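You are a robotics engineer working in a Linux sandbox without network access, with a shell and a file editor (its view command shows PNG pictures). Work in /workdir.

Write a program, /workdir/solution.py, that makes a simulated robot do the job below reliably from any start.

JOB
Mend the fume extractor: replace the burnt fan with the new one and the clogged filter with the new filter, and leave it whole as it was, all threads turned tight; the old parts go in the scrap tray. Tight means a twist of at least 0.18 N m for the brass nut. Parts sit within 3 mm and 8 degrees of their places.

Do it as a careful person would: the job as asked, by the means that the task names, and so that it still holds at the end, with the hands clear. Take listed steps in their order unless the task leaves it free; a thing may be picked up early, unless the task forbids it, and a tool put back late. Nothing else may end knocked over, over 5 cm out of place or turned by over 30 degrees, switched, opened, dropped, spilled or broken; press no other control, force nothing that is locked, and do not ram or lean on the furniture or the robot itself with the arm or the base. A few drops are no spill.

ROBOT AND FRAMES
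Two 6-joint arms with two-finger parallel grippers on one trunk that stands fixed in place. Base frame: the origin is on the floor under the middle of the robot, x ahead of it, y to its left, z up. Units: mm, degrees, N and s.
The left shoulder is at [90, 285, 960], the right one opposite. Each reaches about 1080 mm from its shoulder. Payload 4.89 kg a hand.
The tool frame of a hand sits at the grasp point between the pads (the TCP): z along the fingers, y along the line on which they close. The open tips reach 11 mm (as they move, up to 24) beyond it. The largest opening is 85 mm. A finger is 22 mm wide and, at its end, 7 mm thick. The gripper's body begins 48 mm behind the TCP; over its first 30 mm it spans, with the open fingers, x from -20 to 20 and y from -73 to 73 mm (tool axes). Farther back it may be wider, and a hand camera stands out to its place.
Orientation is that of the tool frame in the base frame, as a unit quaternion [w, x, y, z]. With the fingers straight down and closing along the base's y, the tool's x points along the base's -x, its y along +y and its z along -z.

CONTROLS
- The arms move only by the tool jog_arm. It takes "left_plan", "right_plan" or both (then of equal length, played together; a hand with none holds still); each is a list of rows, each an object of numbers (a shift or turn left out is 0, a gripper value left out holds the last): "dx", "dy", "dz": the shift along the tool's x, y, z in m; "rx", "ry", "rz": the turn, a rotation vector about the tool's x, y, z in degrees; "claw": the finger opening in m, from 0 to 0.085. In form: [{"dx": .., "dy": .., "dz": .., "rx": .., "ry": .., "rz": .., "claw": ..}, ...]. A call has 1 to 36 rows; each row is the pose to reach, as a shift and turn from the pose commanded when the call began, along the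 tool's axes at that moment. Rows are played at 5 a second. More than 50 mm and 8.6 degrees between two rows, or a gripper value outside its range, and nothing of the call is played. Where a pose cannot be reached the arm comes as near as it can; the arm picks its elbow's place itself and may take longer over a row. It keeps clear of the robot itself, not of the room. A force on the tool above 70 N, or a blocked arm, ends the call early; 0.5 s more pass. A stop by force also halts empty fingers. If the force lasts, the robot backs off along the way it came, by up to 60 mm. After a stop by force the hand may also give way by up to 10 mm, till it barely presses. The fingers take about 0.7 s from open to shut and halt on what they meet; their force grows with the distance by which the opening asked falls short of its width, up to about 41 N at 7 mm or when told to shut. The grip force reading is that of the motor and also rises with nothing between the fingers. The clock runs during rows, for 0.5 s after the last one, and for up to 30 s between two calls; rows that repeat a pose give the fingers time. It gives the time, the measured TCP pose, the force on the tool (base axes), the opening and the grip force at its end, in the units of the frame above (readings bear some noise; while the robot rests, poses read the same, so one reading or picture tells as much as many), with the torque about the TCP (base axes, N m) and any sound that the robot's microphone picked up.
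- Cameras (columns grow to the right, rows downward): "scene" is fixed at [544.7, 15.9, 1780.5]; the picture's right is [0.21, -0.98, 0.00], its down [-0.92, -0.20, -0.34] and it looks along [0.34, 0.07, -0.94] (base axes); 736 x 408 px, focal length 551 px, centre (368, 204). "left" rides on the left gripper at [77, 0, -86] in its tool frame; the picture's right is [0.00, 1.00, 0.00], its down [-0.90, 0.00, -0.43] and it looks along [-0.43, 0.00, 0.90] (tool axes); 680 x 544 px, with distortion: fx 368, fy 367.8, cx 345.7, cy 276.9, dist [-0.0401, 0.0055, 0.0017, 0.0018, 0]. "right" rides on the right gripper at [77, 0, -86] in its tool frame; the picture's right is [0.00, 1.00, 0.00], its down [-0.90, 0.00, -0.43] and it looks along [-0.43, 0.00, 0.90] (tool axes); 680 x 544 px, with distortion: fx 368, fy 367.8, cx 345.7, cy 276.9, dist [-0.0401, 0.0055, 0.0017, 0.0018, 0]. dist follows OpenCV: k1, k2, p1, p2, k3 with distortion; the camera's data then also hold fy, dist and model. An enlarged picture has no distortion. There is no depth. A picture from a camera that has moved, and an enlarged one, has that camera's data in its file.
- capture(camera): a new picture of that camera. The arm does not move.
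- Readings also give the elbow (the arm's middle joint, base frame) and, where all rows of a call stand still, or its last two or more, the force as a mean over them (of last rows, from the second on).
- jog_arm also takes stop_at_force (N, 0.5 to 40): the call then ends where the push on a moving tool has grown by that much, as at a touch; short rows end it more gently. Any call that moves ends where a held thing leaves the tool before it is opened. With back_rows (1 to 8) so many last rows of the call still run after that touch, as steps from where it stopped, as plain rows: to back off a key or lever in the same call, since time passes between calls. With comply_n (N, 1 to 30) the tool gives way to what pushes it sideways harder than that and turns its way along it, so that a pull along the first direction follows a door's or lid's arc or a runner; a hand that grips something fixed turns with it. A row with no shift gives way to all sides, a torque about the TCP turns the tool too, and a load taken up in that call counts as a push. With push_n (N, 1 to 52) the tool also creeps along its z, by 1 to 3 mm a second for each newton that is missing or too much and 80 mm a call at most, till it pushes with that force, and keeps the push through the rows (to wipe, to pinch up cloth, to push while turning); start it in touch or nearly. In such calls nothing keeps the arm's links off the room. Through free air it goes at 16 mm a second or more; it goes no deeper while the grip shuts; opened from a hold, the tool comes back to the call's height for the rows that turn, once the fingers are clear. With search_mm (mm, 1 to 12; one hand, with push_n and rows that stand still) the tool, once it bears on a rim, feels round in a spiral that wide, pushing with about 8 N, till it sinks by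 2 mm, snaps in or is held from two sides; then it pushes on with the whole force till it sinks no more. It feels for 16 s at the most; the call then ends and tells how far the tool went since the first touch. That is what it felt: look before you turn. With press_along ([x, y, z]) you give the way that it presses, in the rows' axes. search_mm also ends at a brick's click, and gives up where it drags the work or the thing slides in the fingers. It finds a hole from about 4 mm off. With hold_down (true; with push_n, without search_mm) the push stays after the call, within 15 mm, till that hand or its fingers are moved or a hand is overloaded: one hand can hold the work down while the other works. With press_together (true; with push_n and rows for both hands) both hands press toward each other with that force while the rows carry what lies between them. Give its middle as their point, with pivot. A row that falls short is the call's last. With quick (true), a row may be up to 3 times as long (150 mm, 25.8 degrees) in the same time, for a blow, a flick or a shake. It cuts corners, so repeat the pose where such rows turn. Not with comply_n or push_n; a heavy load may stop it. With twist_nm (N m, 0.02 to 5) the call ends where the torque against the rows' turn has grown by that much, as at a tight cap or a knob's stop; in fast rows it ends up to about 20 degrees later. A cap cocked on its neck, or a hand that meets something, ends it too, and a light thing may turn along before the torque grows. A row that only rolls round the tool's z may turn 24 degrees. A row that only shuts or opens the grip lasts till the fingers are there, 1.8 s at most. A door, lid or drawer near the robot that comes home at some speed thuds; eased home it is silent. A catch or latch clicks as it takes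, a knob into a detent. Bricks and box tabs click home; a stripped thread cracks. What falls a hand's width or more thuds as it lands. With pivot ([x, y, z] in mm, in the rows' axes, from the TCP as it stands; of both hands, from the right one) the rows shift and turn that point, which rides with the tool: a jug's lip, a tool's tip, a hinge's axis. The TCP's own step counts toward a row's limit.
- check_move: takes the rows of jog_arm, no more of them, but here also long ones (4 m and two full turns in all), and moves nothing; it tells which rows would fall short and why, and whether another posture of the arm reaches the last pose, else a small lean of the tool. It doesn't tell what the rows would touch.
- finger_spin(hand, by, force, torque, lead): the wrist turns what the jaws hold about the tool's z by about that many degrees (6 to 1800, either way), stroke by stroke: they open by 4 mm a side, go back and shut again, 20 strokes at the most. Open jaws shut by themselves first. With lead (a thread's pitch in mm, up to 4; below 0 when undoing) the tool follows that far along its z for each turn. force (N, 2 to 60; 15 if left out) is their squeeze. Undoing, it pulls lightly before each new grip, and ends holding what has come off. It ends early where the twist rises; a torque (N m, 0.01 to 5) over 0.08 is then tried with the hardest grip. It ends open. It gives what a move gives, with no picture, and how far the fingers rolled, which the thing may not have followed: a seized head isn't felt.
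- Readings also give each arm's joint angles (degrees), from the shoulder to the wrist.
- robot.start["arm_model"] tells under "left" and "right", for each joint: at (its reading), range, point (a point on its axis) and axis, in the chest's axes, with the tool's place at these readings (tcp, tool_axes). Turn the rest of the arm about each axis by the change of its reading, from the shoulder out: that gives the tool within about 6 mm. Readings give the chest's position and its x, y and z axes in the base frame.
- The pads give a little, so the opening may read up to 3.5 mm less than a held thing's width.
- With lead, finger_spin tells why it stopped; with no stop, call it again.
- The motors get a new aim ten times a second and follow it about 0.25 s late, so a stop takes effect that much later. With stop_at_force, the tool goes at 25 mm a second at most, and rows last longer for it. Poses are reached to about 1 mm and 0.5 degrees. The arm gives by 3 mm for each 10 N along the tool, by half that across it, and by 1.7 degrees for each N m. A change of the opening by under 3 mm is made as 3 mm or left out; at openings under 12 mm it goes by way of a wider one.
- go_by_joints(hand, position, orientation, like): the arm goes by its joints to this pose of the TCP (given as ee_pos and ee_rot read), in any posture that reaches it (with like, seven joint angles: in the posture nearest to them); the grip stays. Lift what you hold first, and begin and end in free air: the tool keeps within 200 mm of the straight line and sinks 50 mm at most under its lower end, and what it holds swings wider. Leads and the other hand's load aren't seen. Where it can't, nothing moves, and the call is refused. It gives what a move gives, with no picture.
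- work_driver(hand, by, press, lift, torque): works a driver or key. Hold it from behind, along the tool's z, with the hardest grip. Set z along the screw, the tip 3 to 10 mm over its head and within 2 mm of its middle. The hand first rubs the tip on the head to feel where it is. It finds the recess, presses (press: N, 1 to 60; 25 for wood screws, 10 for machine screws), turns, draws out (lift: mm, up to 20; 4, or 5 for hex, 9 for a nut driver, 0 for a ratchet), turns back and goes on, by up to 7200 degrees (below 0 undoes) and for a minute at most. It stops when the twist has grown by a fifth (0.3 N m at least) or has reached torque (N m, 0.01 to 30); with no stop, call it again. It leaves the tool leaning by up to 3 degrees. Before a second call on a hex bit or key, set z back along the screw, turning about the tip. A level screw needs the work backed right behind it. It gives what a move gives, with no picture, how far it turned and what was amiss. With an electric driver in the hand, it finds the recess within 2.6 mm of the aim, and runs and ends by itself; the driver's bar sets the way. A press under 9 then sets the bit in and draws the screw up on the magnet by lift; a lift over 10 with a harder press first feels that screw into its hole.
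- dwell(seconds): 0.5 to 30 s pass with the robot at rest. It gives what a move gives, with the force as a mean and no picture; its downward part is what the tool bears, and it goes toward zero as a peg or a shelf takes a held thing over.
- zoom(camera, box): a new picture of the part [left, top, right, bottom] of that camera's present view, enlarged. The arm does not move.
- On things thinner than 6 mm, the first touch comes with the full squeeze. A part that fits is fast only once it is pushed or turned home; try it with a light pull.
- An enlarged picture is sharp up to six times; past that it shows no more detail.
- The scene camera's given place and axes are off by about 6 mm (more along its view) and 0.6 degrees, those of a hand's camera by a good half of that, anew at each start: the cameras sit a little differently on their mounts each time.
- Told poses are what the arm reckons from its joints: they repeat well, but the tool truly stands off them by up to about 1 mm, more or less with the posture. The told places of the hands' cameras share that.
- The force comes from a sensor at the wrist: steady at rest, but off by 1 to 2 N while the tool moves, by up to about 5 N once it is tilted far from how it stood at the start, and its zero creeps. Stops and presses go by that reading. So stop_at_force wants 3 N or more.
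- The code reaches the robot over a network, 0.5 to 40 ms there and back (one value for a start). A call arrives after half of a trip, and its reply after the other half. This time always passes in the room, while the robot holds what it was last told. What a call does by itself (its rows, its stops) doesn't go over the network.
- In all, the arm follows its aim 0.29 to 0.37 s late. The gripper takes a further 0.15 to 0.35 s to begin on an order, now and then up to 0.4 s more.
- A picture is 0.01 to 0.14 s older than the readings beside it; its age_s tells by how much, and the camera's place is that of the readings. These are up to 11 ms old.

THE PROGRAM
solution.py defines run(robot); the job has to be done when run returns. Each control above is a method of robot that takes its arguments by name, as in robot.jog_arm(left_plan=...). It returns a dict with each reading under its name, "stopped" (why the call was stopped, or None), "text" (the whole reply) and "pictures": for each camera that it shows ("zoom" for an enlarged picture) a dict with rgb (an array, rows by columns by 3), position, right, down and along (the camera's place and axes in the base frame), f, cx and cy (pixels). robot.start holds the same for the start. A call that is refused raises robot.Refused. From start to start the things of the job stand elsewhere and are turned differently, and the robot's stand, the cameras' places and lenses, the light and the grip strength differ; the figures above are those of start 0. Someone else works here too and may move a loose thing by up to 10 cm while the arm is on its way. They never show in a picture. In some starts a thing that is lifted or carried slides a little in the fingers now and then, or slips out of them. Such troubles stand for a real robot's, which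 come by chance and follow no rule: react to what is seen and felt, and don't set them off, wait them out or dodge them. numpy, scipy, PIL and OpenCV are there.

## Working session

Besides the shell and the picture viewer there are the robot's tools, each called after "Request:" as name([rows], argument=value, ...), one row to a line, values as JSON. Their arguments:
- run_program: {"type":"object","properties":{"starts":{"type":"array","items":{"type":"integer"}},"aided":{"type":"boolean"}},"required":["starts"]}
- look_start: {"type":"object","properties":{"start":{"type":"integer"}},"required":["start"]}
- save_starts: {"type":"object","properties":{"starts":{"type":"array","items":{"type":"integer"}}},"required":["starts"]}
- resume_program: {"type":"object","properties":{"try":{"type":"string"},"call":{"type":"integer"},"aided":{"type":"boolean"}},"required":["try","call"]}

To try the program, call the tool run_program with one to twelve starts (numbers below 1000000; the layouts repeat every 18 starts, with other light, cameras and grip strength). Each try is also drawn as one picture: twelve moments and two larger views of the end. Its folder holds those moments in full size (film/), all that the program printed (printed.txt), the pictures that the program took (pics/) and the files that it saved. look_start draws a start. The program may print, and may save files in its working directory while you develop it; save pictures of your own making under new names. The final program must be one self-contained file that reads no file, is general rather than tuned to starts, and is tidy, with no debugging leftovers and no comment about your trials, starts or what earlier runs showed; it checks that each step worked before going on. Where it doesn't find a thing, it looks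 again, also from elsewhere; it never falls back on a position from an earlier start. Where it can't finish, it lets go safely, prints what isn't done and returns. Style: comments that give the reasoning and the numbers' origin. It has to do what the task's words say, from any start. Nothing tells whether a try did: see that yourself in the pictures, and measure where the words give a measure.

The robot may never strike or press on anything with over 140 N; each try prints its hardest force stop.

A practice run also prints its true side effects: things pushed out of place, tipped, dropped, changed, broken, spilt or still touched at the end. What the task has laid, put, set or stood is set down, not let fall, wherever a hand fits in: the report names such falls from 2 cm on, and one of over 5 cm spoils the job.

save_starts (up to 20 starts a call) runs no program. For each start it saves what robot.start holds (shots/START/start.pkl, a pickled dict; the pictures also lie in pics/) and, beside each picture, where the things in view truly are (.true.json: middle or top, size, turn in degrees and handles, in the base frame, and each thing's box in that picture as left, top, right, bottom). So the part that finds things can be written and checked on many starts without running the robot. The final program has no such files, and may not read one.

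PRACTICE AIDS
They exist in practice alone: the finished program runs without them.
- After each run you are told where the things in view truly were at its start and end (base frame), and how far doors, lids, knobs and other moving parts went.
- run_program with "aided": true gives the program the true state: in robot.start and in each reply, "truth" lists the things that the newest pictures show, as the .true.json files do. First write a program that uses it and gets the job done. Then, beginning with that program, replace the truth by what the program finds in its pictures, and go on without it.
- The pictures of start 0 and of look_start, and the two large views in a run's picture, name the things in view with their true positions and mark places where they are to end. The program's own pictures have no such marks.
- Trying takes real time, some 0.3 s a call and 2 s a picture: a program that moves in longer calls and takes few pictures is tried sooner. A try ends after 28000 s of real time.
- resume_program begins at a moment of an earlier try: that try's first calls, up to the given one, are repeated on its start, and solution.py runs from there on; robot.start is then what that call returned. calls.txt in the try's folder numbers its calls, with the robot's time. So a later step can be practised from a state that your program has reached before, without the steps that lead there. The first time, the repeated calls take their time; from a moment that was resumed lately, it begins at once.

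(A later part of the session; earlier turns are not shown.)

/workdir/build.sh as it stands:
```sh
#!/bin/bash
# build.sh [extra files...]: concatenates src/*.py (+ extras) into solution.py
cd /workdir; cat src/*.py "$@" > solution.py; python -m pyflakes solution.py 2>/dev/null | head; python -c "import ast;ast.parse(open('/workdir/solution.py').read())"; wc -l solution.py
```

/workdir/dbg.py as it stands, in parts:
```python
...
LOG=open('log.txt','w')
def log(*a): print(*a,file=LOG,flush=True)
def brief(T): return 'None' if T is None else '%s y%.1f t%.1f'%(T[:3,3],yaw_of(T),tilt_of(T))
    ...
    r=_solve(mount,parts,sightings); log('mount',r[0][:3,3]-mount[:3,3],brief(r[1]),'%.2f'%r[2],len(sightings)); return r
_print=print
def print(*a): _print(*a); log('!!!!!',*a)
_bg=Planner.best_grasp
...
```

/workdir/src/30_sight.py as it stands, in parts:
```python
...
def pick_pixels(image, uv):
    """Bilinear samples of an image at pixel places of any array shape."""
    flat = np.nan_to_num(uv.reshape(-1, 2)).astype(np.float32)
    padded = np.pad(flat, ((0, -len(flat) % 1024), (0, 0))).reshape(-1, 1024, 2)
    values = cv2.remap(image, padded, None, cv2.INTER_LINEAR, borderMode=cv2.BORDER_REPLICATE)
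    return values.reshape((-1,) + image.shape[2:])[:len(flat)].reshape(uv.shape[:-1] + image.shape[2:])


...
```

```bash
cd /workdir && cat src/50_bench.py
```

```text
# ----------------------------------------------------------------------------
# The bench: where things are, how the hands get about, and how they look.
# ----------------------------------------------------------------------------

class Thing:
    """A thing of the job. Its pose rides with what it rests on: a hand, the case or nothing."""

    def __init__(self, name, shape, seat=None):
        self.name, self.shape = name, shape
        self.seat = None if seat is None else pose(seat)    # its place in the case's frame
        self.parent = self.local = None
        self.lost = True

    @property
    def T(self):
        return self.local if self.parent is None else self.parent.T @ self.local

    @T.setter
    def T(self, T):
        self.local = T if self.parent is None else inv(self.parent.T) @ T
        self.lost = False

    def rest_on(self, parent):
        T, self.parent = self.T, parent
        self.T = T


FIRST_GUESS = np.array([750.0, 0, 760])     # a bench top in front of the robot; only to aim the first look
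CELL = 4.0                                  # mm, of the map of the mat


class Bench:
    def __init__(self, robot):
        self.robot = robot
        self.arms = [Arm(robot, side) for side in ("left", "right")]
        self.active = None
        # Seats: the case's top is 18 mm over its middle, and the parts stack up from there.
        self.case = Thing("case", case_shape())
        self.old_fan = Thing("burnt fan", fan_shape("brown", "brown"), 28 * Z)
        self.new_fan = Thing("new fan", fan_shape("blue", "black"), 28 * Z)
        self.duct = Thing("duct", plate_shape(14, "yellow", bore=43.7), 45 * Z)
        self.old_filter = Thing("clogged filter", plate_shape(16, "tan"), 60 * Z)
        self.new_filter = Thing("new filter", plate_shape(16, "white"), 60 * Z)
        self.grille = Thing("grille", plate_shape(10, "teal"), 73 * Z)
        self.nuts = [Thing(name, nut_shape(), (x, 0, 85.5))
                     for name, x in (("first nut", STUD_SPAN), ("second nut", -STUD_SPAN))]
        self.tray = Thing("scrap tray", tray_shape())
        self.top = top_shape(self.grille.shape, nut_shape())
        self.stack = [self.old_fan, self.duct, self.old_filter, self.grille] + self.nuts
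        self.things = [self.case, self.new_fan, self.new_filter, self.tray] + self.stack
        self.floor = FIRST_GUESS[2]     # the mat's height
        self.mat = self.mat_corner = None

    def known(self, *but):
        return [t for t in self.things if not t.lost and t not in but]

    # --- Getting about ---

    def gaps(self, points, *but):
        """The least distance of points from each solid that comes near them."""
        gaps = [99.0]
        for thing in self.known(*but):
            local = apply(inv(thing.T), points)
            local = local[norm(local, axis=1) < thing.shape.reach + 40]
            if len(local):
                gaps += [box_distance(local, *box).min() for box in thing.shape.solids]
        return np.array(gaps)

    def use(self, arm):
        """One hand works at a time; the other waits out of its way."""
        if self.active not in (None, arm):
            self.withdraw(self.active)
        self.active = arm

    def withdraw(self, arm):
        home = pointing_down(arm.base + (420, np.sign(arm.base[1]) * 40, 140))
        self.travel(arm, home)
        self.active = None

    def travel(self, arm, target, opening=None):
        """Go up, across and down, as low as is clear of the things by 12 mm.

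        Things that are not of the job, such as batteries, stand up to 45 mm high."""
        points = hand_points(round(max(arm.opening, opening or 0)))
        if arm.held:
            half = arm.held.shape.half
            points = np.vstack([points, apply(arm.held.local, box_points(-half, half, 6))])

        def clearance(poses):
            cloud = np.vstack([apply(T, points) for T in poses])
            return min(self.gaps(cloud, arm.held).min(), cloud[:, 2].min() - self.floor - 38)

        ends = [arm.aim, target]
        short = distance(*ends) < 25 and norm(turn_of(inv(arm.aim) @ target)) < 20
        needed = min(12, clearance(ends) - 1) if short else 12
        low = min(T[2, 3] for T in ends)
        for level in np.arange(low, low + 260, 6):
            A, B = (arm.eased(at_height(T, level)) if T[2, 3] < level else T for T in ends)
            if clearance([A] + arm.between(A, B, 20)) >= needed:
                break
        step = 25 if arm.held else 40
        if A is not ends[0]:
            arm.go(A, step=step)
        arm.go(B, step=step, opening=opening)
        if B is not target and not arm.go(target, guard=10):
            arm.go(B)
            raise Setback("something was in the hand's way")

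    # --- Looking ---

    def viewpoints(self, arm, point, away, tilts=(0, 12, 24)):
        """The tool poses in reach and above all things from which a hand sees point."""
        leans = [tilt * np.array([np.cos(a), np.sin(a), 0]) for tilt in tilts
                 for a in np.radians(range(0, 360, 45) if tilt else [0])]
        poses = [arm.viewpoint(point, pose(turn=lean) @ pointing_down((0, 0, 0), yaw), away)
                 for lean in leans for yaw in range(-180, 180, 20)]
        poses = [T for T in poses if arm.reaches(T, 15) and abs(arm.posture(T).roll) < 150]
        return [T for T in poses if apply(T, hand_points(85))[:, 2].min() > self.floor + 60]

    def look_at(self, point, away, unlike=()):
        """A picture of point from the handiest side that differs from the earlier views unlike."""
        def cost(choice):
            arm, T = choice
            sight = (T @ arm.mount)[:3, 3] - point
            likeness = sum(max(0, 35 - angle(sight, view.T[:3, 3] - point)) for view in unlike)
            return (angle(T[:3, 2], -Z) + 0.08 * abs(arm.posture(T).roll - arm.posture(arm.aim).roll)
                    + 15 * (arm is not self.active) + 2 * likeness)

        choices = [(arm, T) for arm in self.arms for T in self.viewpoints(arm, point, away)]
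        for arm, T in sorted(choices, key=cost):
            if self.gaps(apply(T, hand_points(85))).min() > 20:
                self.use(arm)
                self.travel(arm, T, opening=85)
                return arm.look()
        return None

    def overview(self):
        """A picture from the fixed camera, with the hands out of its way."""
        for arm in self.arms:
            self.withdraw(arm)
        picture = self.robot.capture(camera="scene")["pictures"]["scene"]
        return View(picture, camera_pose(picture), np.eye(4))

    def clear_view(self, thing, T, view):
        return view.past(thing.shape, T, [(t.shape, t.T) for t in self.known(thing, self.tray)])

    def track(self, thing, view, ways=LEVEL):
        """Is the thing still about where it was? If so, its pose is brought up to date."""
        view = self.clear_view(thing, thing.T, view)
        fit = search(thing.shape, scattered(thing.T, 3, 2.5, ways), [view], ways)
        if good(fit) and thing.seat is not None and thing.parent is None:
            # A loose part may have tipped; then a free fit matches clearly more.
            free = search(thing.shape, scattered(fit.T, 2, 6), [view])
            if free.count > 1.2 * fit.count and angle(free.T[:3, 2], fit.T[:3, 2]) > 6:
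                return False
        if good(fit):
            thing.T = thing.shape.alike(fit.T, thing.T)
        return good(fit)

    def spot(self, thing, view, near, radius, tumbled):
        """Likely fits of a thing in one picture: lying on the mat, or tumbled anywhere."""
        shape, rng = thing.shape, np.random.default_rng(0)
        # What is known to be something else is left out. A tumbled thing may lie on
        # another, so then only those of its own colour are.
        others = [t for t in self.known(thing) if not tumbled or t.shape.colour == shape.colour and t is not self.case]
        bare = view.covering([apply(t.T, t.shape.corners) for t in others])

        def rests(tip, doubt, rise):
            poses = [pose(turn=(tip + rng.normal(0, doubt)) * X) @ pose(turn=rng.choice([0, 90]) * Z) for _ in range(200)]
            return np.array([at_height(T, self.floor - apply(T, shape.corners)[:, 2].min() + rise()) for T in poses])

        if tumbled:
            tips = (0,) if shape.two_faced else (0, 45, 90, 180)
            kinds = [(rests(0, 25, lambda: rng.uniform(-12, 100)), FREE)]
            kinds += [(rests(tip, 3, lambda: rng.choice([0, 0, 0, -12, 4, 36, 70, 96])), FREE) for tip in tips]
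        else:
            kinds = [(rests(0, 0, lambda: 0), UPRIGHT)]
            kinds += [(rests(0, 14, lambda: -6), FREE)] * (thing.seat is not None)
        fits = []
        for poses, ways in kinds:
            seeds = colour_seeds(shape, bare, poses, near, radius + 60 * tumbled, 12000)
            seeds = seeds[self.inside_mat(seeds[:, :3, 3]) > -70]
            if len(seeds):
                fits.append(search(shape, seeds, [view], ways))
        return [fit for fit in fits if fit.share > 0.5 and fit.count > 35 and fit.colour > 0.4
                and -25 < fit.T[2, 3] - self.floor < 150
                and all(distance(fit.T, t.T) > 12 for t in self.known(thing))]

    def confirm(self, thing, rough):
        """Measure a thing near a rough pose from two sides. Tells whether it is there."""
        shape, views = thing.shape, []
        for _ in range(2):
            view = self.look_at(rough[:3, 3], 150 + shape.reach, unlike=views)
            if view is None:
                return False
            views.append(self.clear_view(thing, rough, view))
        seeds = np.concatenate([scattered(rough, 3, 5), scattered(rough, 12, 10, count=3000)])
        fit = search(shape, seeds, views)
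        if fit.T is None:
            return False
        T = shape.alike(fit.T, np.eye(4))
        if tilt_of(T) < 15:
            flat = refine(shape, levelled(T), views, UPRIGHT)
            fit = flat if flat.count > 0.92 * fit.count else fit
        if good(fit):
            thing.T = shape.alike(fit.T, np.eye(4) if thing.local is None else levelled(thing.T))
        return good(fit)

    def lookouts(self, near):
        """Ever wider looks for something that should be near a point: (view, radius to search)."""
        seen = []
        for _ in range(3):
            seen.append(self.look_at(near, 300, unlike=[view for view in seen if view]))
            yield seen[-1], 200
        yield self.overview(), 600
        for dx, dy in itertools.product((-80, 100), (0, 200, -200, 400, -400)):
            yield self.look_at(np.append(FIRST_GUESS[:2] + (dx, dy), self.floor), 340), 900

    def hunt(self, thing, near=None, first=()):
        """Find a thing that is not where it was, or not yet known; first are pictures at hand."""
        near = np.append((thing.T[:3, 3] if near is None else near)[:2], self.floor)
        if thing.local is not None:
            thing.rest_on(None)
        thing.lost = True

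        def found(fits):
            best = sorted(fits, key=lambda fit: -fit.share * fit.count)[:2]
            return any(self.confirm(thing, fit.T) for fit in best)

        if found([fit for view in first for fit in self.spot(thing, view, near, 600, False)]):
            return
        for view, radius in self.lookouts(near):
            for tumbled in (False, True)[:1 + (thing.seat is not None)]:
                if view and found(self.spot(thing, view, near, radius, tumbled)):
                    return
        raise GiveUp(f"the {thing.name} is nowhere to be seen")

    # --- The first survey ---

    def survey(self):
        """Find the extractor, calibrate both hands' cameras on it, then find the rest."""
        self.case.T = self.find_extractor()
        for thing in self.stack:
            thing.parent, thing.local, thing.lost = self.case, thing.seat, False
        first, second = sorted(self.arms, key=lambda arm: arm is not self.active)
        self.case.T = self.calibrate(first)
        self.floor = self.case.T[2, 3] - self.case.shape.half[2]
        middle, along = np.append(self.case.T[:2, 3], self.floor), self.case.T[:3, 0]
        along = along * np.sign(along @ (first.base - second.base))
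        views = [self.look_at(middle + offset * along, 320) for offset in (0, 170, 300)]
        second.move_frame(self.case.T[:3, 3] - self.calibrate(second)[:3, 3])
        views += [self.look_at(middle - offset * along, 320) for offset in (50, 260)]
        views = [view for view in views if view]
        self.map_mat(views)
        for thing in (self.tray, self.new_filter, self.new_fan):
            self.hunt(thing, middle, views)
        self.map_mat(views)

    def find_extractor(self):
        """The case's rough pose, by the grille and nuts on top of it."""
        def spot(view, near, radius, doubt):
            rests = np.array([pose((0, 0, near[2] + dz)) for dz in np.linspace(-doubt, doubt, 9)])
            seeds = colour_seeds(self.top, view, rests, near, radius, 20000) if view else []
            return search(self.top, seeds, [view], UPRIGHT) if len(seeds) else NO_FIT

        # The grille's middle lies 91 mm over the mat.
        guess = FIRST_GUESS + 91 * Z
        for view, _ in itertools.chain([(self.overview(), 0)], self.lookouts(guess)):
            far = spot(view, guess, 600, 40)
            if far.share > 0.4 and abs(far.T[2, 3] - guess[2]) < 90:
                close = spot(self.look_at(far.T[:3, 3], 270), far.T[:3, 3], 100, 40)
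                if good(close):
                    return levelled(close.T) @ inv(self.grille.seat)
        raise GiveUp("the extractor is nowhere to be seen")

    def calibrate(self, arm):
        """Look at the extractor out of six unlike attitudes. Returns the case's pose by this arm."""
        self.use(arm)
        choices = [T for T in self.viewpoints(arm, self.grille.T[:3, 3], 185)
                   if self.gaps(apply(T, hand_points(85))).min() > 25]
        parts = [(self.top, self.grille.seat), (self.case.shape, np.eye(4))]
        chosen, sightings = [], []
        for _ in range(3):
            for _ in range(6):
                chosen.append(max(choices, key=lambda T: min(
                    [norm(T[:3, :3] - C[:3, :3]) + 1.5 * norm(T[:3, 2] - C[:3, 2]) for C in chosen]
                    or [arm.posture(T).roll])))
            for T in sorted(chosen[-6:], key=lambda T: arm.posture(T).roll):
                self.travel(arm, T, opening=85)
                view = arm.look()
                fit = search(self.top, scattered(self.grille.T, 5, 2, UPRIGHT, 3000), [view], UPRIGHT)
                if good(fit):
                    case = self.top.alike(fit.T, self.grille.T) @ inv(self.grille.seat)
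                    beside = view.past(self.case.shape, case, [(t.shape, case @ t.seat) for t in self.stack])
                    sightings.append(([view, beside], case))
            if len(sightings) >= 5:
                mount, T, share = solve_mount(arm.mount, parts, sightings)
                if share > 0.6:
                    arm.mount = mount
                    return T
        raise GiveUp(f"the {arm.side} camera's pictures of the extractor do not agree")

    def map_mat(self, views):
        """How far each place round the case lies inside the grey mat."""
        steps = np.arange(-130, 131) * CELL
        self.mat_corner = self.case.T[:2, 3] + steps[0]
        grid = np.stack(np.meshgrid(steps, steps, [0], indexing="ij"), -1)[:, :, 0]
        grid += np.append(self.case.T[:2, 3], self.floor)
        votes = np.zeros(grid.shape[:2])
        for view in views:
            view = view.covering([apply(t.T, 1.05 * t.shape.corners) for t in self.known()])
            uv = view.project(grid)
            seen = view.shows(uv) & (norm(grid - view.T[:3, 3], axis=-1) < 600)
            votes += seen * (2 * pick_pixels(view.colour("grey"), uv) - 1)
        mat = votes > 0
        for thing in self.known():
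            half = thing.shape.half[:2]
            mat |= (votes == 0) & (box_distance(apply(inv(levelled(thing.T)), grid)[..., :2], -half, half) < 40)
        # Closing takes out the lettering and shadows, opening the links to other grey things.
        mat = cv2.morphologyEx(mat.astype(np.uint8), cv2.MORPH_CLOSE, np.ones((3, 3)))
        mat = cv2.morphologyEx(mat, cv2.MORPH_OPEN, np.ones((13, 13)))
        labels = cv2.connectedComponents(mat, connectivity=4)[1]
        mat *= labels == labels[130, 130]
        self.mat = CELL * (cv2.distanceTransform(mat, cv2.DIST_L2, 5) - cv2.distanceTransform(1 - mat, cv2.DIST_L2, 5))

    def inside_mat(self, points):
        """Negative outside it."""
        return pick_pixels(self.mat, ((points[..., :2] - self.mat_corner) / CELL)[..., ::-1])
```

```bash
cd /workdir && cat src/60_plan.py src/70_job.py
```

```text
# ----------------------------------------------------------------------------
# Planning: which hand takes a thing how, and where it puts it.
# Costs are rough: a degree of lean counts 0.5, a stop on the mat 30.
# ----------------------------------------------------------------------------

class Goal(collections.namedtuple("Goal", "parent local cost")):
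    """A place for a thing, in the frame of the case, of the tray or (None) of the base."""

    @property
    def T(self):
        return self.local if self.parent is None else self.parent.T @ self.local


Plan = collections.namedtuple("Plan", "cost arm grasp opening")     # grasp: the tool in the thing's frame
LEANS = [0] + [side * lean for lean in (5, 10, 17, 25, 35, 45, 55) for side in (-1, 1)]
TIP_GAP = 2.2       # mm between the finger tips and what the thing lies on


def way_out(tool):
    """The direction nearest to upward in which open fingers slide off what they straddle."""
    return unit(Z - tool[2, 1] * tool[:3, 1])


class Planner:
    def __init__(self, bench):
        self.bench = bench

    def rise_to_clear(self, thing, T):
        """How far a thing at T must rise to be free of the studs, or the fan of its pins."""
        top = PIN_TOP if thing in (self.bench.old_fan, self.bench.new_fan) else STUD_TOP
        return top + thing.shape.half[2] - (inv(self.bench.case.T) @ T)[2, 3]

    def grasps(self, thing):
        """Ways to take a thing across its width, as (cost, tool pose), as deep as can be:
        a part that slides a little in the fingers is then still held."""
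        shape, T = thing.shape, thing.T
        width = shape.size[1]
        if len(shape.turns) > 4 and tilt_of(T) > 10:
            T = T @ pose(turn=np.degrees(np.arctan2(T[2, 1], T[2, 0])) * Z)
        pads = np.vstack([box_points(*box, 999) for box in finger_boxes(width)[::3]])
        axis = np.abs(T[2, :3]).argmax()
        face = T[:3, axis] * np.sign(T[2, axis])
        planes = [(face, face @ T[:3, 3] - shape.half[axis]), (Z, self.bench.floor)]
        for turn, lean, slide in itertools.product(shape.turns, LEANS, (0, -15, 15, -30, 30)[:5 if shape.two_faced else 1]):
            close = (T @ turn)[:3, 1]
            if abs(close[2]) > 0.6:
                continue
            tool, down = np.eye(4), unit(close[2] * close - Z)
            tool[:3, :3] = np.array([np.cross(close, down), close, down]).T
            tool = shifted(tool @ pose(turn=lean * Y) @ pose(-tip_of(width) * Z), apply(T, slide * X))
            depth = min((apply(tool, pads) @ normal - level - TIP_GAP).min() / max(-tool[:3, 2] @ normal, 0.1)
                        for normal, level in planes)
            for less in (0, 4, 8):
                if min(depth, 10) - less > 4.5 - shape.half[axis]:
                    yield 0.3 * abs(slide) + 2 * less, tool @ pose((min(depth, 10) - less) * Z)

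    def reach_cost(self, arm, tool, rise):
        """Cost of a tool pose, and of rising from it, for the arm; a little lean may make up reach."""
        lean = angle(tool[:3, 2], -Z)
        stretch, roll = arm.posture(shifted(tool, rise * Z))
        if lean > 58 or not 330 < stretch < FULL_STRETCH + 2 or abs(roll) > ROLL_LIMIT - 8:
            return np.inf
        return 0.5 * lean + 0.1 * max(stretch - 780, 0) + 0.6 * max(stretch - 805, 0) + 0.1 * max(abs(roll) - 130, 0)

    def room_cost(self, thing, T, tool, opening):
        """Cost of the open hand's nearness to things, at a thing at T and on the way to it."""
        points = apply(tool, hand_points(opening))
        own = box_distance(apply(inv(T), points), -thing.shape.half, thing.shape.half).min()
        gaps = self.bench.gaps(np.vstack([points + back * way_out(tool) for back in (0, 20, 40)]), thing)
        if min(gaps.min(), own, points[:, 2].min() - self.bench.floor) < 0.8:
            return np.inf
        # Beside the mat stand things of unknown shape.
        low = points[points[:, 2] < self.bench.floor + 45]
        beside = -self.bench.inside_mat(low).min() if len(low) else 0
        return 2 * np.maximum(6 - gaps, 0).sum() + 0.4 * max(beside, 0)

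    def best_goal(self, arm, thing, grasp, goals, limit=np.inf):
        """The cheapest goal for a thing so held, as (cost, goal, opening to let go with)."""
        width, options, best = round(thing.shape.size[1]), [], (limit, None, None)
        for goal in goals:
            rise = self.rise_to_clear(thing, goal.T) + 4 if goal.parent is self.bench.case else 20
            turn = norm((goal.T @ inv(thing.T))[:3, :3] - np.eye(3))
            options.append((goal.cost + turn + self.reach_cost(arm, goal.T @ grasp, rise), goal))
        for cost, goal in sorted(options, key=lambda option: option[0]):
            for opening, extra in ((width + 10, 0), (width + 5, 3)):
                if cost + extra < best[0]:
                    total = cost + extra + self.room_cost(thing, goal.T, goal.T @ grasp, opening)
                    best = min(best, (total, goal, opening), key=lambda option: option[0])
        return best

    def best_grasp(self, thing, goals):
        bench, width, options = self.bench, round(thing.shape.size[1]), []
        rise = self.rise_to_clear(thing, thing.T) + 4 if thing.parent is bench.case else 20
        for (cost, tool), arm in itertools.product(self.grasps(thing), bench.arms):
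            cost += self.reach_cost(arm, tool, rise) + 4 * (arm is not bench.active)
            options.append((cost + 0.5 * norm(tool[:3, :3] - arm.aim[:3, :3]), arm, tool))
        best, least = Plan(np.inf, None, None, None), min((goal.cost for goal in goals), default=np.inf)
        for cost, arm, tool in sorted(options, key=lambda option: option[0]):
            if cost + least >= best.cost:
                break
            extra, opening = min((more + self.room_cost(thing, thing.T, tool, width + gap), width + gap)
                                 for gap, more in ((12, 0), (5, 6)))
            grasp = inv(thing.T) @ tool
            if cost + extra + least < best.cost:
                rest, goal, _ = self.best_goal(arm, thing, grasp, goals, best.cost - cost - extra)
                if goal:
                    best = Plan(cost + extra + rest, arm, grasp, opening)
        return best

    # --- Goals ---

    def seats(self, thing):
        """Its place on the case. Parts that were on it go back the way round they were."""
        turns = thing.shape.turns[:1] if thing in (self.bench.duct, self.bench.grille) else thing.shape.turns
        return [Goal(self.bench.case, thing.seat @ turn, 0) for turn in turns]

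    def tray_places(self, thing):
        """Lengthwise in either end of the tray, so that both old parts lie flat side by side."""
        tray, half = self.bench.tray, thing.shape.half
        goals = []
        for end, margin, turn in itertools.product((-1, 1), (8, 14, 24), thing.shape.turns):
            goal = Goal(tray, pose((end * (101 - half[0] - margin), 0, half[2] - 8)) @ turn, 0.3 * margin)
            if self.bench.gaps(apply(shifted(goal.T, 6 * Z), box_points(-half, half, 8)), thing).min() > 4:
                goals.append(goal)
        return goals

    def mat_places(self, thing, cost=0.0):
        """Free places on the mat, near by, with room for fingers and in reach of both hands."""
        bench, shape = self.bench, thing.shape
        steps = np.arange(-405, 406, 15.0)
        spots = apply(bench.case.T, np.stack(np.meshgrid(steps, steps, [-10]), -1).reshape(-1, 3))
        spots = spots[bench.inside_mat(spots) > shape.half[1]]
        goals = []
        for yaw in (0, 90)[:1 + shape.two_faced]:
            turn = pose(turn=(yaw_of(bench.case.T) + yaw) * Z)
            half = shape.half * (1, 1, 0)
            outline = spots[:, None] + apply(turn, box_points(-half, half, 12))
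            edge = bench.inside_mat(outline).min(1)
            gap = np.min([box_distance(apply(inv(t.T), outline), -t.shape.half, t.shape.half).min(1)
                          for t in bench.known(thing)], axis=0)
            far = np.max([norm(spots[:, :2] - arm.base[:2], axis=1) for arm in bench.arms], axis=0)
            costs = (0.03 * norm(spots - thing.T[:3, 3], axis=1) + 0.3 * np.maximum(40 - gap, 0)
                     + 0.3 * np.maximum(35 - edge, 0) + 0.1 * np.maximum(far - 870, 0))
            costs[(gap < 15) | (edge < 8)] = np.inf
            for _ in range(3):
                k = costs.argmin()
                if np.isfinite(costs[k]):
                    goals += [Goal(None, at_height(shifted(T, spots[k]), bench.floor + height), cost + costs[k] + extra)
                              for T, height, extra in self.attitudes(thing, turn)]
                    costs[norm(spots - spots[k], axis=1) < 60] = np.inf
        return goals

    def attitudes(self, thing, turn):
        """How a thing may be set on the mat, as (attitude, height, cost): upright, or on its
        side if it is upside down, since one grip turns it a quarter turn at most."""
        shape = thing.shape
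        upright = [(turn @ each, shape.half[2], 0) for each in shape.turns]
        if tilt_of(thing.T) < 120:
            return upright
        return [(turn @ pose(turn=yaw * Z) @ pose(turn=90 * X) @ each, shape.half[1], 0)
                for yaw in (0, 90, 180, 270) for each in shape.turns]


# ----------------------------------------------------------------------------
# The job.
# ----------------------------------------------------------------------------

PITCH = 1.0             # mm, of the M6 studs
TWIST = 0.3             # N m; the nut is then left at about 0.25, well over the 0.18 asked
IN_HAND = np.array([1, 0.3, 1, 0.1, 1, 0.1])    # flat pads leave two shifts and one turn open
ON_STUD = np.array([0.1, 0.1, 1, 1e-3, 1e-3, 1e-3])


class Job:
    def __init__(self, robot):
        self.bench = Bench(robot)
        self.planner = Planner(self.bench)

    # --- What holds ---

    def off_seat(self, thing):
        """How far a part is from its place on the case: sideways, upward, and in degrees."""
        T = thing.shape.alike(inv(self.bench.case.T @ thing.seat) @ thing.T, np.eye(4))
        return norm(T[:2, 3]), T[2, 3], tilt_of(T) if thing in self.bench.nuts else norm(turn_of(T))

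    def seated(self, thing):
        """In its place; for a nut, on its stud as far as the thread's start, 6 mm over its seat."""
        aside, above, turned = self.off_seat(thing)
        return aside < 2.5 and -2.5 < above < (7.5 if thing in self.bench.nuts else 1.8) and turned < 5

    def on_a_stud(self, nut):
        x, y, z = (inv(self.bench.case.T) @ nut.T)[:3, 3]
        return np.hypot(abs(x) - STUD_SPAN, y) < 3 and 80 < z < 96 and tilt_of(nut.T) < 10

    def in_tray(self, thing):
        corners = apply(inv(self.bench.tray.T) @ thing.T, thing.shape.corners)
        return (np.abs(corners[:, :2]) < self.bench.tray.shape.half[:2]).all() and corners[:, 2].min() < -4

    def on_mat(self, thing):
        corners = apply(thing.T, thing.shape.corners)
        return (abs(corners[:, 2].min() - self.bench.floor) < 3 and tilt_of(thing.T) < 5
                and self.bench.inside_mat(corners).min() > 0 and not self.in_tray(thing))

    # --- Looking before acting ---

    def expect(self, thing, view, ways=LEVEL):
        if not self.bench.track(thing, view, ways):
            thing.lost = True
            raise Setback(f"the {thing.name} is not where it was")

    def check_place(self, thing, view):
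        """Bring a lying thing's pose up to date, and first that of the case if it is on it."""
        if thing.parent is self.bench.case:
            self.expect(self.bench.case, view)
        self.expect(thing, view, ON_STUD if thing in self.bench.nuts and self.on_a_stud(thing) else LEVEL)

    def check_grip(self, arm, view):
        """Measure how the held thing sits in the fingers; it may have slid toward their tips."""
        thing = arm.held
        ways = IN_HAND * (1, 1, 1, 1, 0.2 if thing in self.bench.nuts else 1, 1)
        seeds = np.concatenate([scattered(shifted(thing.local, slid * Z), 1.5, 2, ways, 200) for slid in (0, 4, 8, 12)])
        fit = search(thing.shape, seeds, [view.from_tool()], ways)
        if not good(fit):
            fit = search(thing.shape, scattered(thing.local, 7, 15, IN_HAND, 4000), [view.from_tool()], IN_HAND)
        if not good(fit):
            raise Setback(f"the {thing.name} does not show in the fingers")
        thing.local = thing.shape.alike(fit.T, thing.local)

    # --- Taking ---

    def pick(self, thing, goals):
        """Take a thing so that it can reach one of its goals."""
        bench = self.bench
        for _ in range(3):
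            plan = self.planner.best_grasp(thing, goals())
            if plan.arm is None:
                raise Setback(f"no grip on the {thing.name} is free")
            arm, before = plan.arm, thing.T
            bench.use(arm)
            up = way_out(thing.T @ plan.grasp)
            bench.travel(arm, arm.eased(shifted(thing.T @ plan.grasp, 38 * up)), plan.opening)
            self.check_place(thing, arm.look())
            if distance(before, thing.T) < 3:
                break
        self.straddle(arm, thing, plan.grasp, up)
        arm.grip(0)
        if not -4.5 < arm.opening - thing.shape.size[1] < 2.5:
            arm.grip(plan.opening + 4)
            thing.lost = True
            raise Setback(f"the fingers shut on something else than the {thing.name}")
        rise = self.planner.rise_to_clear(thing, thing.T) + 6 if thing.parent is bench.case else 15
        arm.hold(thing)
        self.lift(arm, rise)
        return arm

    def straddle(self, arm, thing, grasp, up):
        """Lower the open fingers round a thing, and look once more that it is still there."""
        for heights in ((28, 12, 6, 2), (2,)):
            aim = arm.creep(arm.eased(thing.T @ grasp), up, heights)
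            if aim is None or not arm.go(aim, step=5, guard=5):
                thing.lost = True
                raise Setback(f"the fingers touched something beside the {thing.name}")
            self.check_place(thing, arm.look())
            if distance(arm.T, thing.T @ grasp) < 1.0:
                return

    def lift(self, arm, rise):
        """Straight up, and gently: the case weighs only about 6 N."""
        if not arm.go(arm.eased(shifted(arm.aim, rise * Z)), step=5, guard=6):
            raise Setback(f"the {arm.held.name} catches as it is lifted")
        self.check_grip(arm, arm.look())

    def reach_for_nut(self, nut):
        """Set open fingers round a nut on its stud, their axis on the stud's."""
        bench = self.bench
        # The tips end 4 mm under the nut's middle: past the head, yet clear of the grille.
        position = nut.T[:3, 3] + (tip_of(26) - 4) * Z
        arm = min(bench.arms, key=lambda arm: max(arm.posture(pointing_down(position + 8 * Z)).stretch, 790)
                  + 3 * (arm is not bench.active))
        bench.use(arm)
        roll = arm.posture(arm.aim).roll
        yaw = arm.posture(pointing_down(position)).roll - np.clip(roll, -150, 150)
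        # The hand rises with the nut, up to 4 mm in one go, and must stay in reach.
        tool = shifted(arm.eased(pointing_down(position + 4 * Z, yaw), spare=4), -4 * Z)
        tool = shifted(tool, (position - (tip_of(26) - 7) * Z - apply(tool, (tip_of(26) - 7) * Z)) * (1, 1, 0))
        grasp = inv(nut.T) @ tool
        if distance(arm.T, tool) > 10:
            bench.travel(arm, arm.eased(shifted(tool, 32 * Z)), 38)
            self.check_place(nut, arm.look())
            self.straddle(arm, nut, grasp, Z)
        else:
            arm.go(tool, opening=38)
            self.check_place(nut, arm.look())
            aim = arm.creep(nut.T @ grasp, Z, (5, 2.5))
            if aim is None or not arm.go(aim, step=5, guard=5):
                raise Setback(f"the fingers touched something beside the {nut.name}")
        return arm

    def unscrew(self, nut):
        """Turn a nut till it comes off; a call of finger_spin makes two or three turns."""
        for _ in range(8):
            arm = self.reach_for_nut(nut)
            in_hand = inv(arm.T) @ nut.T
            text = arm.spin(by=-1800, force=30, lead=-PITCH)
            if "come off" in text and arm.opening > 20:
                arm.hold(nut)
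                nut.local = in_hand
                arm.grip(0)
                self.lift(arm, max(self.planner.rise_to_clear(nut, nut.T), 0) + 5)
                return arm
            arm.grip(38)
            self.check_place(nut, arm.look())
        raise GiveUp(f"the {nut.name} does not come off")

    # --- Putting ---

    def put(self, arm, goals):
        """Bring the held thing to the best of the goals and let go of it there."""
        thing = arm.held
        _, goal, opening = self.planner.best_goal(arm, thing, inv(thing.local), goals)
        if goal is None:
            raise Setback(f"the {thing.name} cannot be put anywhere as it is held")
        if goal.parent is self.bench.case:
            self.fit_on(arm, goal)
        else:
            self.set_down(arm, goal)
        self.release(arm, opening, goal.parent)
        view = arm.look()
        if goal.parent is self.bench.case and thing not in self.bench.nuts:
            self.expect(self.bench.case, view)
        self.check_place(thing, view)

    def release(self, arm, opening, parent=None):
        arm.let_go().rest_on(parent)
        arm.grip(opening)
        arm.go(arm.eased(shifted(arm.aim, 25 * way_out(arm.aim))), step=10)

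    def set_down(self, arm, goal):
        """Lower the held thing till it bears on the mat or the tray's floor."""
        thing = arm.held
        self.bench.travel(arm, arm.eased(shifted(goal.T, 30 * Z) @ inv(thing.local)))
        view = arm.look()
        self.check_grip(arm, view)
        if goal.parent:
            self.expect(goal.parent, view)
        tool = goal.T @ inv(thing.local)
        arm.go(shifted(tool, 26 * Z), step=10)
        touched = not arm.go(shifted(tool, -5 * Z), step=4, guard=4)
        self.check_grip(arm, arm.look())
        if not touched or thing.T[2, 3] > goal.T[2, 3] + 4:
            arm.go(shifted(arm.aim, 25 * Z), step=10)
            raise Setback(f"the {thing.name} did not come to rest where it should")
        thing.T = shifted(goal.T, (thing.T - goal.T)[:3, 3] * (1, 1, 0))

    def fit_on(self, arm, goal):
        """Thread the held part onto its studs or pins; the holes leave about a millimetre.

        One picture shows both the part and the case, so the arm's own errors drop out."""
        thing, bench = arm.held, self.bench
        entry = self.planner.rise_to_clear(thing, goal.T)
        for attempt in range(7):
            bench.travel(arm, arm.eased(shifted(goal.T, (entry + 13) * Z) @ inv(thing.local)))
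            view = arm.look()
            self.check_grip(arm, view)
            self.expect(bench.case, view)
            # After two misses, feel 0.8 mm round the measured place.
            aside = apply(pose(turn=144 * attempt * Z), 0.8 * X) * (attempt > 1)
            aim = arm.creep(arm.eased(shifted(goal.T, entry * Z + aside) @ inv(thing.local)), Z, (9, 6, 3))
            if aim is not None:
                # A nut sinks only as far as the thread's start, 6 mm over its seat.
                depth = entry + (-3 if thing in bench.nuts else 3.5)
                arm.go(shifted(aim, -depth * Z), step=3, guard=9)
                view = arm.look()
                self.check_grip(arm, view)
                bench.track(bench.case, view)
                if self.seated(thing):
                    return
            self.lift(arm, max(self.planner.rise_to_clear(thing, thing.T), 0) + 6)
        raise Setback(f"the {thing.name} does not go on")

    def tighten(self, nut):
        """Run a nut down and turn it tight. Both the twist and its height have to show it."""
        for _ in range(9):
            arm = self.reach_for_nut(nut)
            text = arm.spin(by=1800, force=15, lead=PITCH, torque=TWIST)
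            arm.grip(38)
            self.check_place(nut, arm.look())
            if "torque asked" in text:
                if self.off_seat(nut)[1] < 1.2:
                    return
                self.unscrew(nut)
                raise Setback(f"the {nut.name} went stiff before it was down")
        raise GiveUp(f"the {nut.name} does not come tight")

    # --- Steps, each repeated till it holds ---

    def bring(self, thing, goals, done):
        """Carry a thing to one of its goals, by way of the mat where one grip cannot do it."""
        if done(thing):
            return
        either = lambda: goals(thing) + self.planner.mat_places(thing, cost=30)
        if thing in self.bench.nuts and self.on_a_stud(thing):
            arm = self.unscrew(thing)
        else:
            arm = self.pick(thing, either)
        self.put(arm, either())
        if not done(thing):
            raise Setback(f"the {thing.name} is not there yet")

    def recover(self):
        """After a setback: empty the hand safely, raise it, and find what is missing."""
        bench, arm = self.bench, self.bench.active
        if arm and arm.held:
            thing = arm.held
            if self.off_seat(thing)[0] < 4 and self.planner.rise_to_clear(thing, thing.T) > 1:
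                arm.go(shifted(arm.aim, -70 * Z), step=4, guard=6)
                self.release(arm, thing.shape.size[1] + 10, bench.case)
            else:
                self.put(arm, self.planner.mat_places(thing))
        elif arm:
            arm.go(arm.eased(shifted(arm.aim, 25 * way_out(arm.aim))), step=10)
        for thing in bench.things:
            if thing.lost:
                bench.hunt(thing)
                if thing.seat is not None and (self.seated(thing) or thing in bench.nuts and self.on_a_stud(thing)):
                    thing.rest_on(bench.case)

    def insist(self, step):
        for attempt in range(12):
            try:
                if attempt:
                    self.recover()
                return step()
            except Setback as setback:
                print(f"Trying again: {setback}.")
        raise GiveUp("the step failed twelve times")

    def steps(self):
        bench, planner = self.bench, self.planner

        def park(thing):
            return f"take off the {thing.name}", lambda: self.bring(thing, planner.mat_places, self.on_mat)

        def scrap(thing):
            return f"scrap the {thing.name}", lambda: self.bring(thing, planner.tray_places, self.in_tray)

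        def fit(thing):
            return f"put on the {thing.name}", lambda: self.bring(thing, planner.seats, self.seated)

        def screw_on(nut):
            def step():
                self.bring(nut, planner.seats, self.seated)
                self.tighten(nut)
            return f"screw on the {nut.name}", step

        return [*map(park, bench.nuts), park(bench.grille), scrap(bench.old_filter), park(bench.duct), scrap(bench.old_fan),
                *map(fit, (bench.new_fan, bench.duct, bench.new_filter, bench.grille)), *map(screw_on, bench.nuts)]

    def finish(self):
        for arm in self.bench.arms:
            self.bench.withdraw(arm)


def run(robot):
    job = Job(robot)
    job.bench.survey()
    for name, step in job.steps():
        log("=====", name)
        job.insist(step)
    job.finish()
```

```bash
cd /workdir && python - <<'E'
s=open('dbg.py').read()
s=s.replace("def log(*a): print(*a,file=LOG,flush=True)","def log(*a): LOG.write(' '.join(map(str,a))+'\\n'); LOG.flush()")
s=s.replace("_print=print\n","import builtins\n_print=builtins.print\n")
open('dbg.py','w').write(s)
E
./build.sh dbg.py; ls runs
```

```text
1653 solution.py
002_start1
003_start1
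004_start1
005_start1
006_start1
007_start1
008_start1
009_start1
010_start0
010_start11
010_start13
010_start14
010_start2
010_start3
010_start5
010_start6
010_start7
010_start8
011_start1
012_start0
013_start5
014_start5
015_start19
015_start23
015_start24
015_start27
015_start30
015_start32
016_start9
017_start5
```

Request:
run_program(starts=[5])

```text
start 5: the program crashed; ended at 122 s after 56 calls; force stops 0; side effects: none; picture: runs/018_start5/film.png
truly, at the start (base frame, mm): new fan middle [616.0, 80.0, 772.0], turned 22.0 degrees; fan duct middle [717.0, 0.0, 825.0], turned -90.0 degrees; new filter middle [613.0, 246.0, 770.0], turned 124.0 degrees; intake grille middle [717.0, 0.0, 853.0], turned -90.0 degrees; brass nut middle [717.0, 45.0, 866.0], turned -90.0 degrees; brass nut middle [717.0, -45.0, 866.0], turned -90.0 degrees; burnt fan middle [717.0, 0.0, 808.0], turned -90.0 degrees; clogged filter middle [717.0, 0.0, 840.0], turned -90.0 degrees; scrap top [737.0, -270.0, 766.0], turned -90.0 degrees; blue press top middle [681.0, -493.0, 850.0], turned to 0.0 degrees (shut 0.0, open 20.0); extractor case middle [717.0, 0.0, 816.0], turned -90.0 degrees; gel bottle cap middle [681.0, -493.0, 836.0], turned 154.0 degrees; project board middle [682.0, 0.0, 756.0], turned -90.0 degrees; scrap tray middle [737.0, -270.0, 774.0], turned -90.0 degrees
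truly, at the end (base frame, mm): new fan middle [616.0, 80.0, 772.0], turned 22.0 degrees; fan duct middle [717.0, 0.0, 825.0], turned -90.0 degrees; new filter middle [613.0, 246.0, 770.0], turned 124.0 degrees; intake grille middle [717.0, 0.0, 853.0], turned -90.0 degrees; brass nut middle [717.0, 45.0, 866.0], turned -90.0 degrees; brass nut middle [717.0, -45.0, 866.0], turned -90.0 degrees; clogged filter middle [717.0, 0.0, 840.0], turned -90.0 degrees; scrap top [737.0, -270.0, 766.0], turned -90.0 degrees; rechargeable battery middle [837.0, 251.0, 778.0], turned 21.0 degrees; rechargeable battery middle [837.0, 215.0, 778.0], turned 58.0 degrees; rechargeable battery middle [837.0, 179.0, 778.0], turned 95.0 degrees; battery rack middle [855.0, 215.0, 761.0], turned -90.0 degrees; extractor case middle [717.0, 0.0, 816.0], turned -90.0 degrees; project board middle [682.0, 0.0, 756.0], turned -90.0 degrees; rechargeable battery middle [873.0, 251.0, 778.0], turned -90.0 degrees; rechargeable battery middle [873.0, 215.0, 778.0], turned -53.0 degrees
truly, parts that move: blue press top turns from 0 (shut) to 20 (open) degrees: 0 at the start, 0 to 0 on the way, 0 at the end
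Traceback (most recent call last):
  File "solution.py", line 1600, in run
    job.bench.survey()
    ~~~~~~~~~~~~~~~~^^
  File "solution.py", line 1060, in survey
    self.hunt(thing, middle, views)
    ~~~~~~~~~^^^^^^^^^^^^^^^^^^^^^^
  File "solution.py", line 1034, in hunt
    if found([fit for view in first for fit in self.spot(thing, view, near, 600, False)]):
                                               ~~~~~~~~~^^^^^^^^^^^^^^^^^^^^^^^^^^^^^^^
  File "solution.py", line 986, in spot
    seeds = seeds[self.inside_mat(seeds[:, :3, 3]) > -70]
                  ~~~~~~~~~~~~~~~^^^^^^^^^^^^^^^^^
  File "solution.py", line 1132, in inside_mat
    return pick_pixels(self.mat, ((points[..., :2] - self.mat_corner) / CELL)[..., ::-1])
  File "solution.py", line 280, in pick_pixels
    values = cv2.remap(image, padded, None, cv2.INTER_LINEAR, borderMode=cv2.BORDER_REPLICATE)
cv2.error: OpenCV(4.12.0) /io/opencv/modules/imgproc/src/imgwarp.cpp:1703: error: (-215:Assertion failed) !_map1.empty() in function 'remap'
```

```bash
cd /workdir && sed -i 's/padded = np.pad(flat, ((0, -len(flat) % 1024), (0, 0)))/padded = np.pad(flat, ((0, 1024 - len(flat) % 1024), (0, 0)))/' src/30_sight.py && ./build.sh dbg.py; cat runs/018_start5/log.txt | cut -c1-220
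```

```text
1653 solution.py
0s l __init__ [ 528.9  186.9 1114.5] w 85.2 F [0.0, 0.0, 0.0]  
0s r __init__ [ 506.6 -239.5 1137.8] w 85.2 F [0.0, 0.0, 0.0]  
   #1 spot teal 112 [721.    1.4 844.4] y90.1 t0.0 s0.74 n154 c0.95  | from [ 883.2 -382.2  891. ]
   #2 spot teal 112 [717.1  -0.8 859.3] y89.7 t0.0 s0.78 n167 c1.00  | from [752.5  29.1 884.4]
   #3 calibrate teal 112 [718.3  -1.9 859.5] y89.6 t0.0 s0.81 n169 c1.00  | from [717.1  -0.8 859.3]
   #4 calibrate teal 112 [718.    3.2 858.5] y89.7 t0.0 s0.85 n186 c1.00  | from [717.1  -0.8 859.3]
   #5 calibrate teal 112 [716.3  -2.2 859.2] y89.7 t0.0 s0.94 n196 c0.88  | from [717.1  -0.8 859.3]
   #6 calibrate teal 112 [716.5   2.8 859.6] y89.7 t0.0 s0.80 n167 c1.00  | from [717.1  -0.8 859.3]
   #7 calibrate teal 112 [716.5  -2.4 858.7] y89.8 t0.0 s0.79 n174 c1.00  | from [717.1  -0.8 859.3]
   #8 calibrate teal 112 [718.3   3.  858.5] y89.6 t0.0 s0.92 n192 c0.84  | from [717.1  -0.8 859.3]
mount [0.  0.7 6.2] [717.3   0.4 780.2] y89.5 t0.0 0.83 6
   #9 calibrate teal 112 [718.8  -0.9 856.1] y90.4 t0.0 s0.95 n197 c0.87  | from [717.3   0.4 853.2]
   #10 calibrate teal 112 [716.4   0.3 856.8] y90.3 t0.0 s0.94 n204 c1.00  | from [717.3   0.4 853.2]
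   #11 calibrate teal 112 [716.1  -1.9 856.3] y90.2 t0.0 s0.87 n183 c1.00  | from [717.3   0.4 853.2]
   #12 calibrate teal 112 [714.8   2.  856.5] y90.4 t0.0 s0.92 n192 c0.88  | from [717.3   0.4 853.2]
   #13 calibrate teal 112 [716.9   0.5 856.7] y90.4 t0.0 s0.85 n182 c1.00  | from [717.3   0.4 853.2]
   #14 calibrate teal 112 [717.7   2.3 856.6] y90.2 t0.0 s0.82 n174 c1.00  | from [717.3   0.4 853.2]
mount [-1.8 -0.4  2.8] [716.8   0.5 780.8] y90.2 t0.0 0.92 6
   #15 spot red 210 [ 734.9 -268.7  775.6] y89.5 t0.0 s1.00 n128 c1.00  | from [ 712.8 -227.6  774.2]
   #16 spot red 210 [ 676.1 -206.6  782.9] y-0.7 t0.0 s0.86 n56 c0.86  | from [ 668.1 -194.   774.2]
   #17 spot red 210 [865.8 279.  777.2] y-89.3 t0.0 s0.37 n58 c0.00 BAD | from [879.8 185.7 774.2]
   #18 spot red 210 [ 738.5 -268.9  776.1] y-89.8 t0.0 s0.90 n111 c1.00  | from [ 738.5 -287.8  774.2]
   #19 spot red 210 [ 738.9 -272.1  765.3] y90.2 t0.0 s0.93 n177 c1.00  | from [ 741.9 -298.7  774.2]
   #20 confirm red 210 [ 738.2 -270.1  774.6] y90.2 t1.6 s0.69 n262 c1.00  | from [ 738.9 -272.1  765.3]
   #21 spot white 112 [631.2 227.6 800.7] y124.4 t0.0 s0.42 n50 c0.87 BAD | from [573.2 104.3 770.2]
   #22 spot white 112 [617.  244.7 771.5] y124.0 t9.3 s0.71 n93 c1.00  | from [653.6 115.1 774.9]
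   #23 spot white 112 [613.6 248.3 769.6] y-56.3 t0.0 s0.96 n175 c1.00  | from [792.6 241.5 770.2]
   #24 spot white 112 [613.9 248.2 770.1] y123.8 t0.3 s0.96 n175 c1.00  | from [862.4 254.7 774.9]
   #25 spot white 112 [611.9 248.3 769.5] y-56.3 t0.0 s0.92 n167 c1.00  | from [533.  316.  770.2]
   #26 spot white 112 [612.3 248.6 770.2] y-56.6 t0.9 s0.86 n157 c1.00  | from [613.9 332.6 774.9]
   #27 spot white 112 [ 548.7 -199.7  803.6] y-89.5 t0.0 s0.33 n59 c1.00 BAD | from [622.4 -73.9 770.2]
   #28 spot white 112 [ 575.2 -110.4  814.4] y-172.5 t57.4 s0.70 n38 c0.78 BAD | from [699.1 -55.5 774.9]
   #29 spot white 112 [ 509.  -409.4  743.2] y89.9 t0.0 s0.32 n59 c0.99 BAD | from [ 501.3 -381.9  770.2]
   #30 spot white 112 [ 522.9 -469.   772.7] y82.9 t31.0 s0.72 n58 c0.99  | from [ 584.4 -359.7  774.9]
   #31 confirm white 112 [613.  246.3 770. ] y-55.6 t0.2 s1.00 n364 c1.00  | from [613.6 248.3 769.6]
   #32 spot blue 50 [617.2  82.  772. ] y21.8 t0.0 s0.68 n119 c1.00  | from [617.1  47.1 772.2]
   #33 spot blue 50 [617.1  82.1 771.9] y21.8 t0.1 s0.68 n119 c1.00  | from [613.6  62.3 775.5]
   #34 spot blue 50 [615.1  82.1 771.3] y-68.1 t0.0 s0.61 n108 c1.00  | from [619.   80.5 772.2]
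   #35 spot blue 50 [616.1  83.  772.9] y-67.8 t1.4 s0.60 n106 c1.00  | from [615.3  99.7 775.5]
   #36 spot blue 50 [614.2  84.2 772.9] y-157.9 t0.0 s0.61 n107 c0.89  | from [592.1  55.3 772.2]
   #37 spot blue 50 [614.3  85.1 773. ] y-159.9 t7.1 s0.52 n92 c0.84 BAD | from [588.5  78.8 775.5]
   #38 spot blue 50 [616.5  80.1 772.3] y-67.4 t0.0 s0.78 n137 c0.93  | from [610.6  52.6 772.2]
   #39 spot blue 50 [616.4  80.1 772.2] y-67.3 t0.5 s0.80 n140 c0.92  | from [606.4  67.4 775.5]
```

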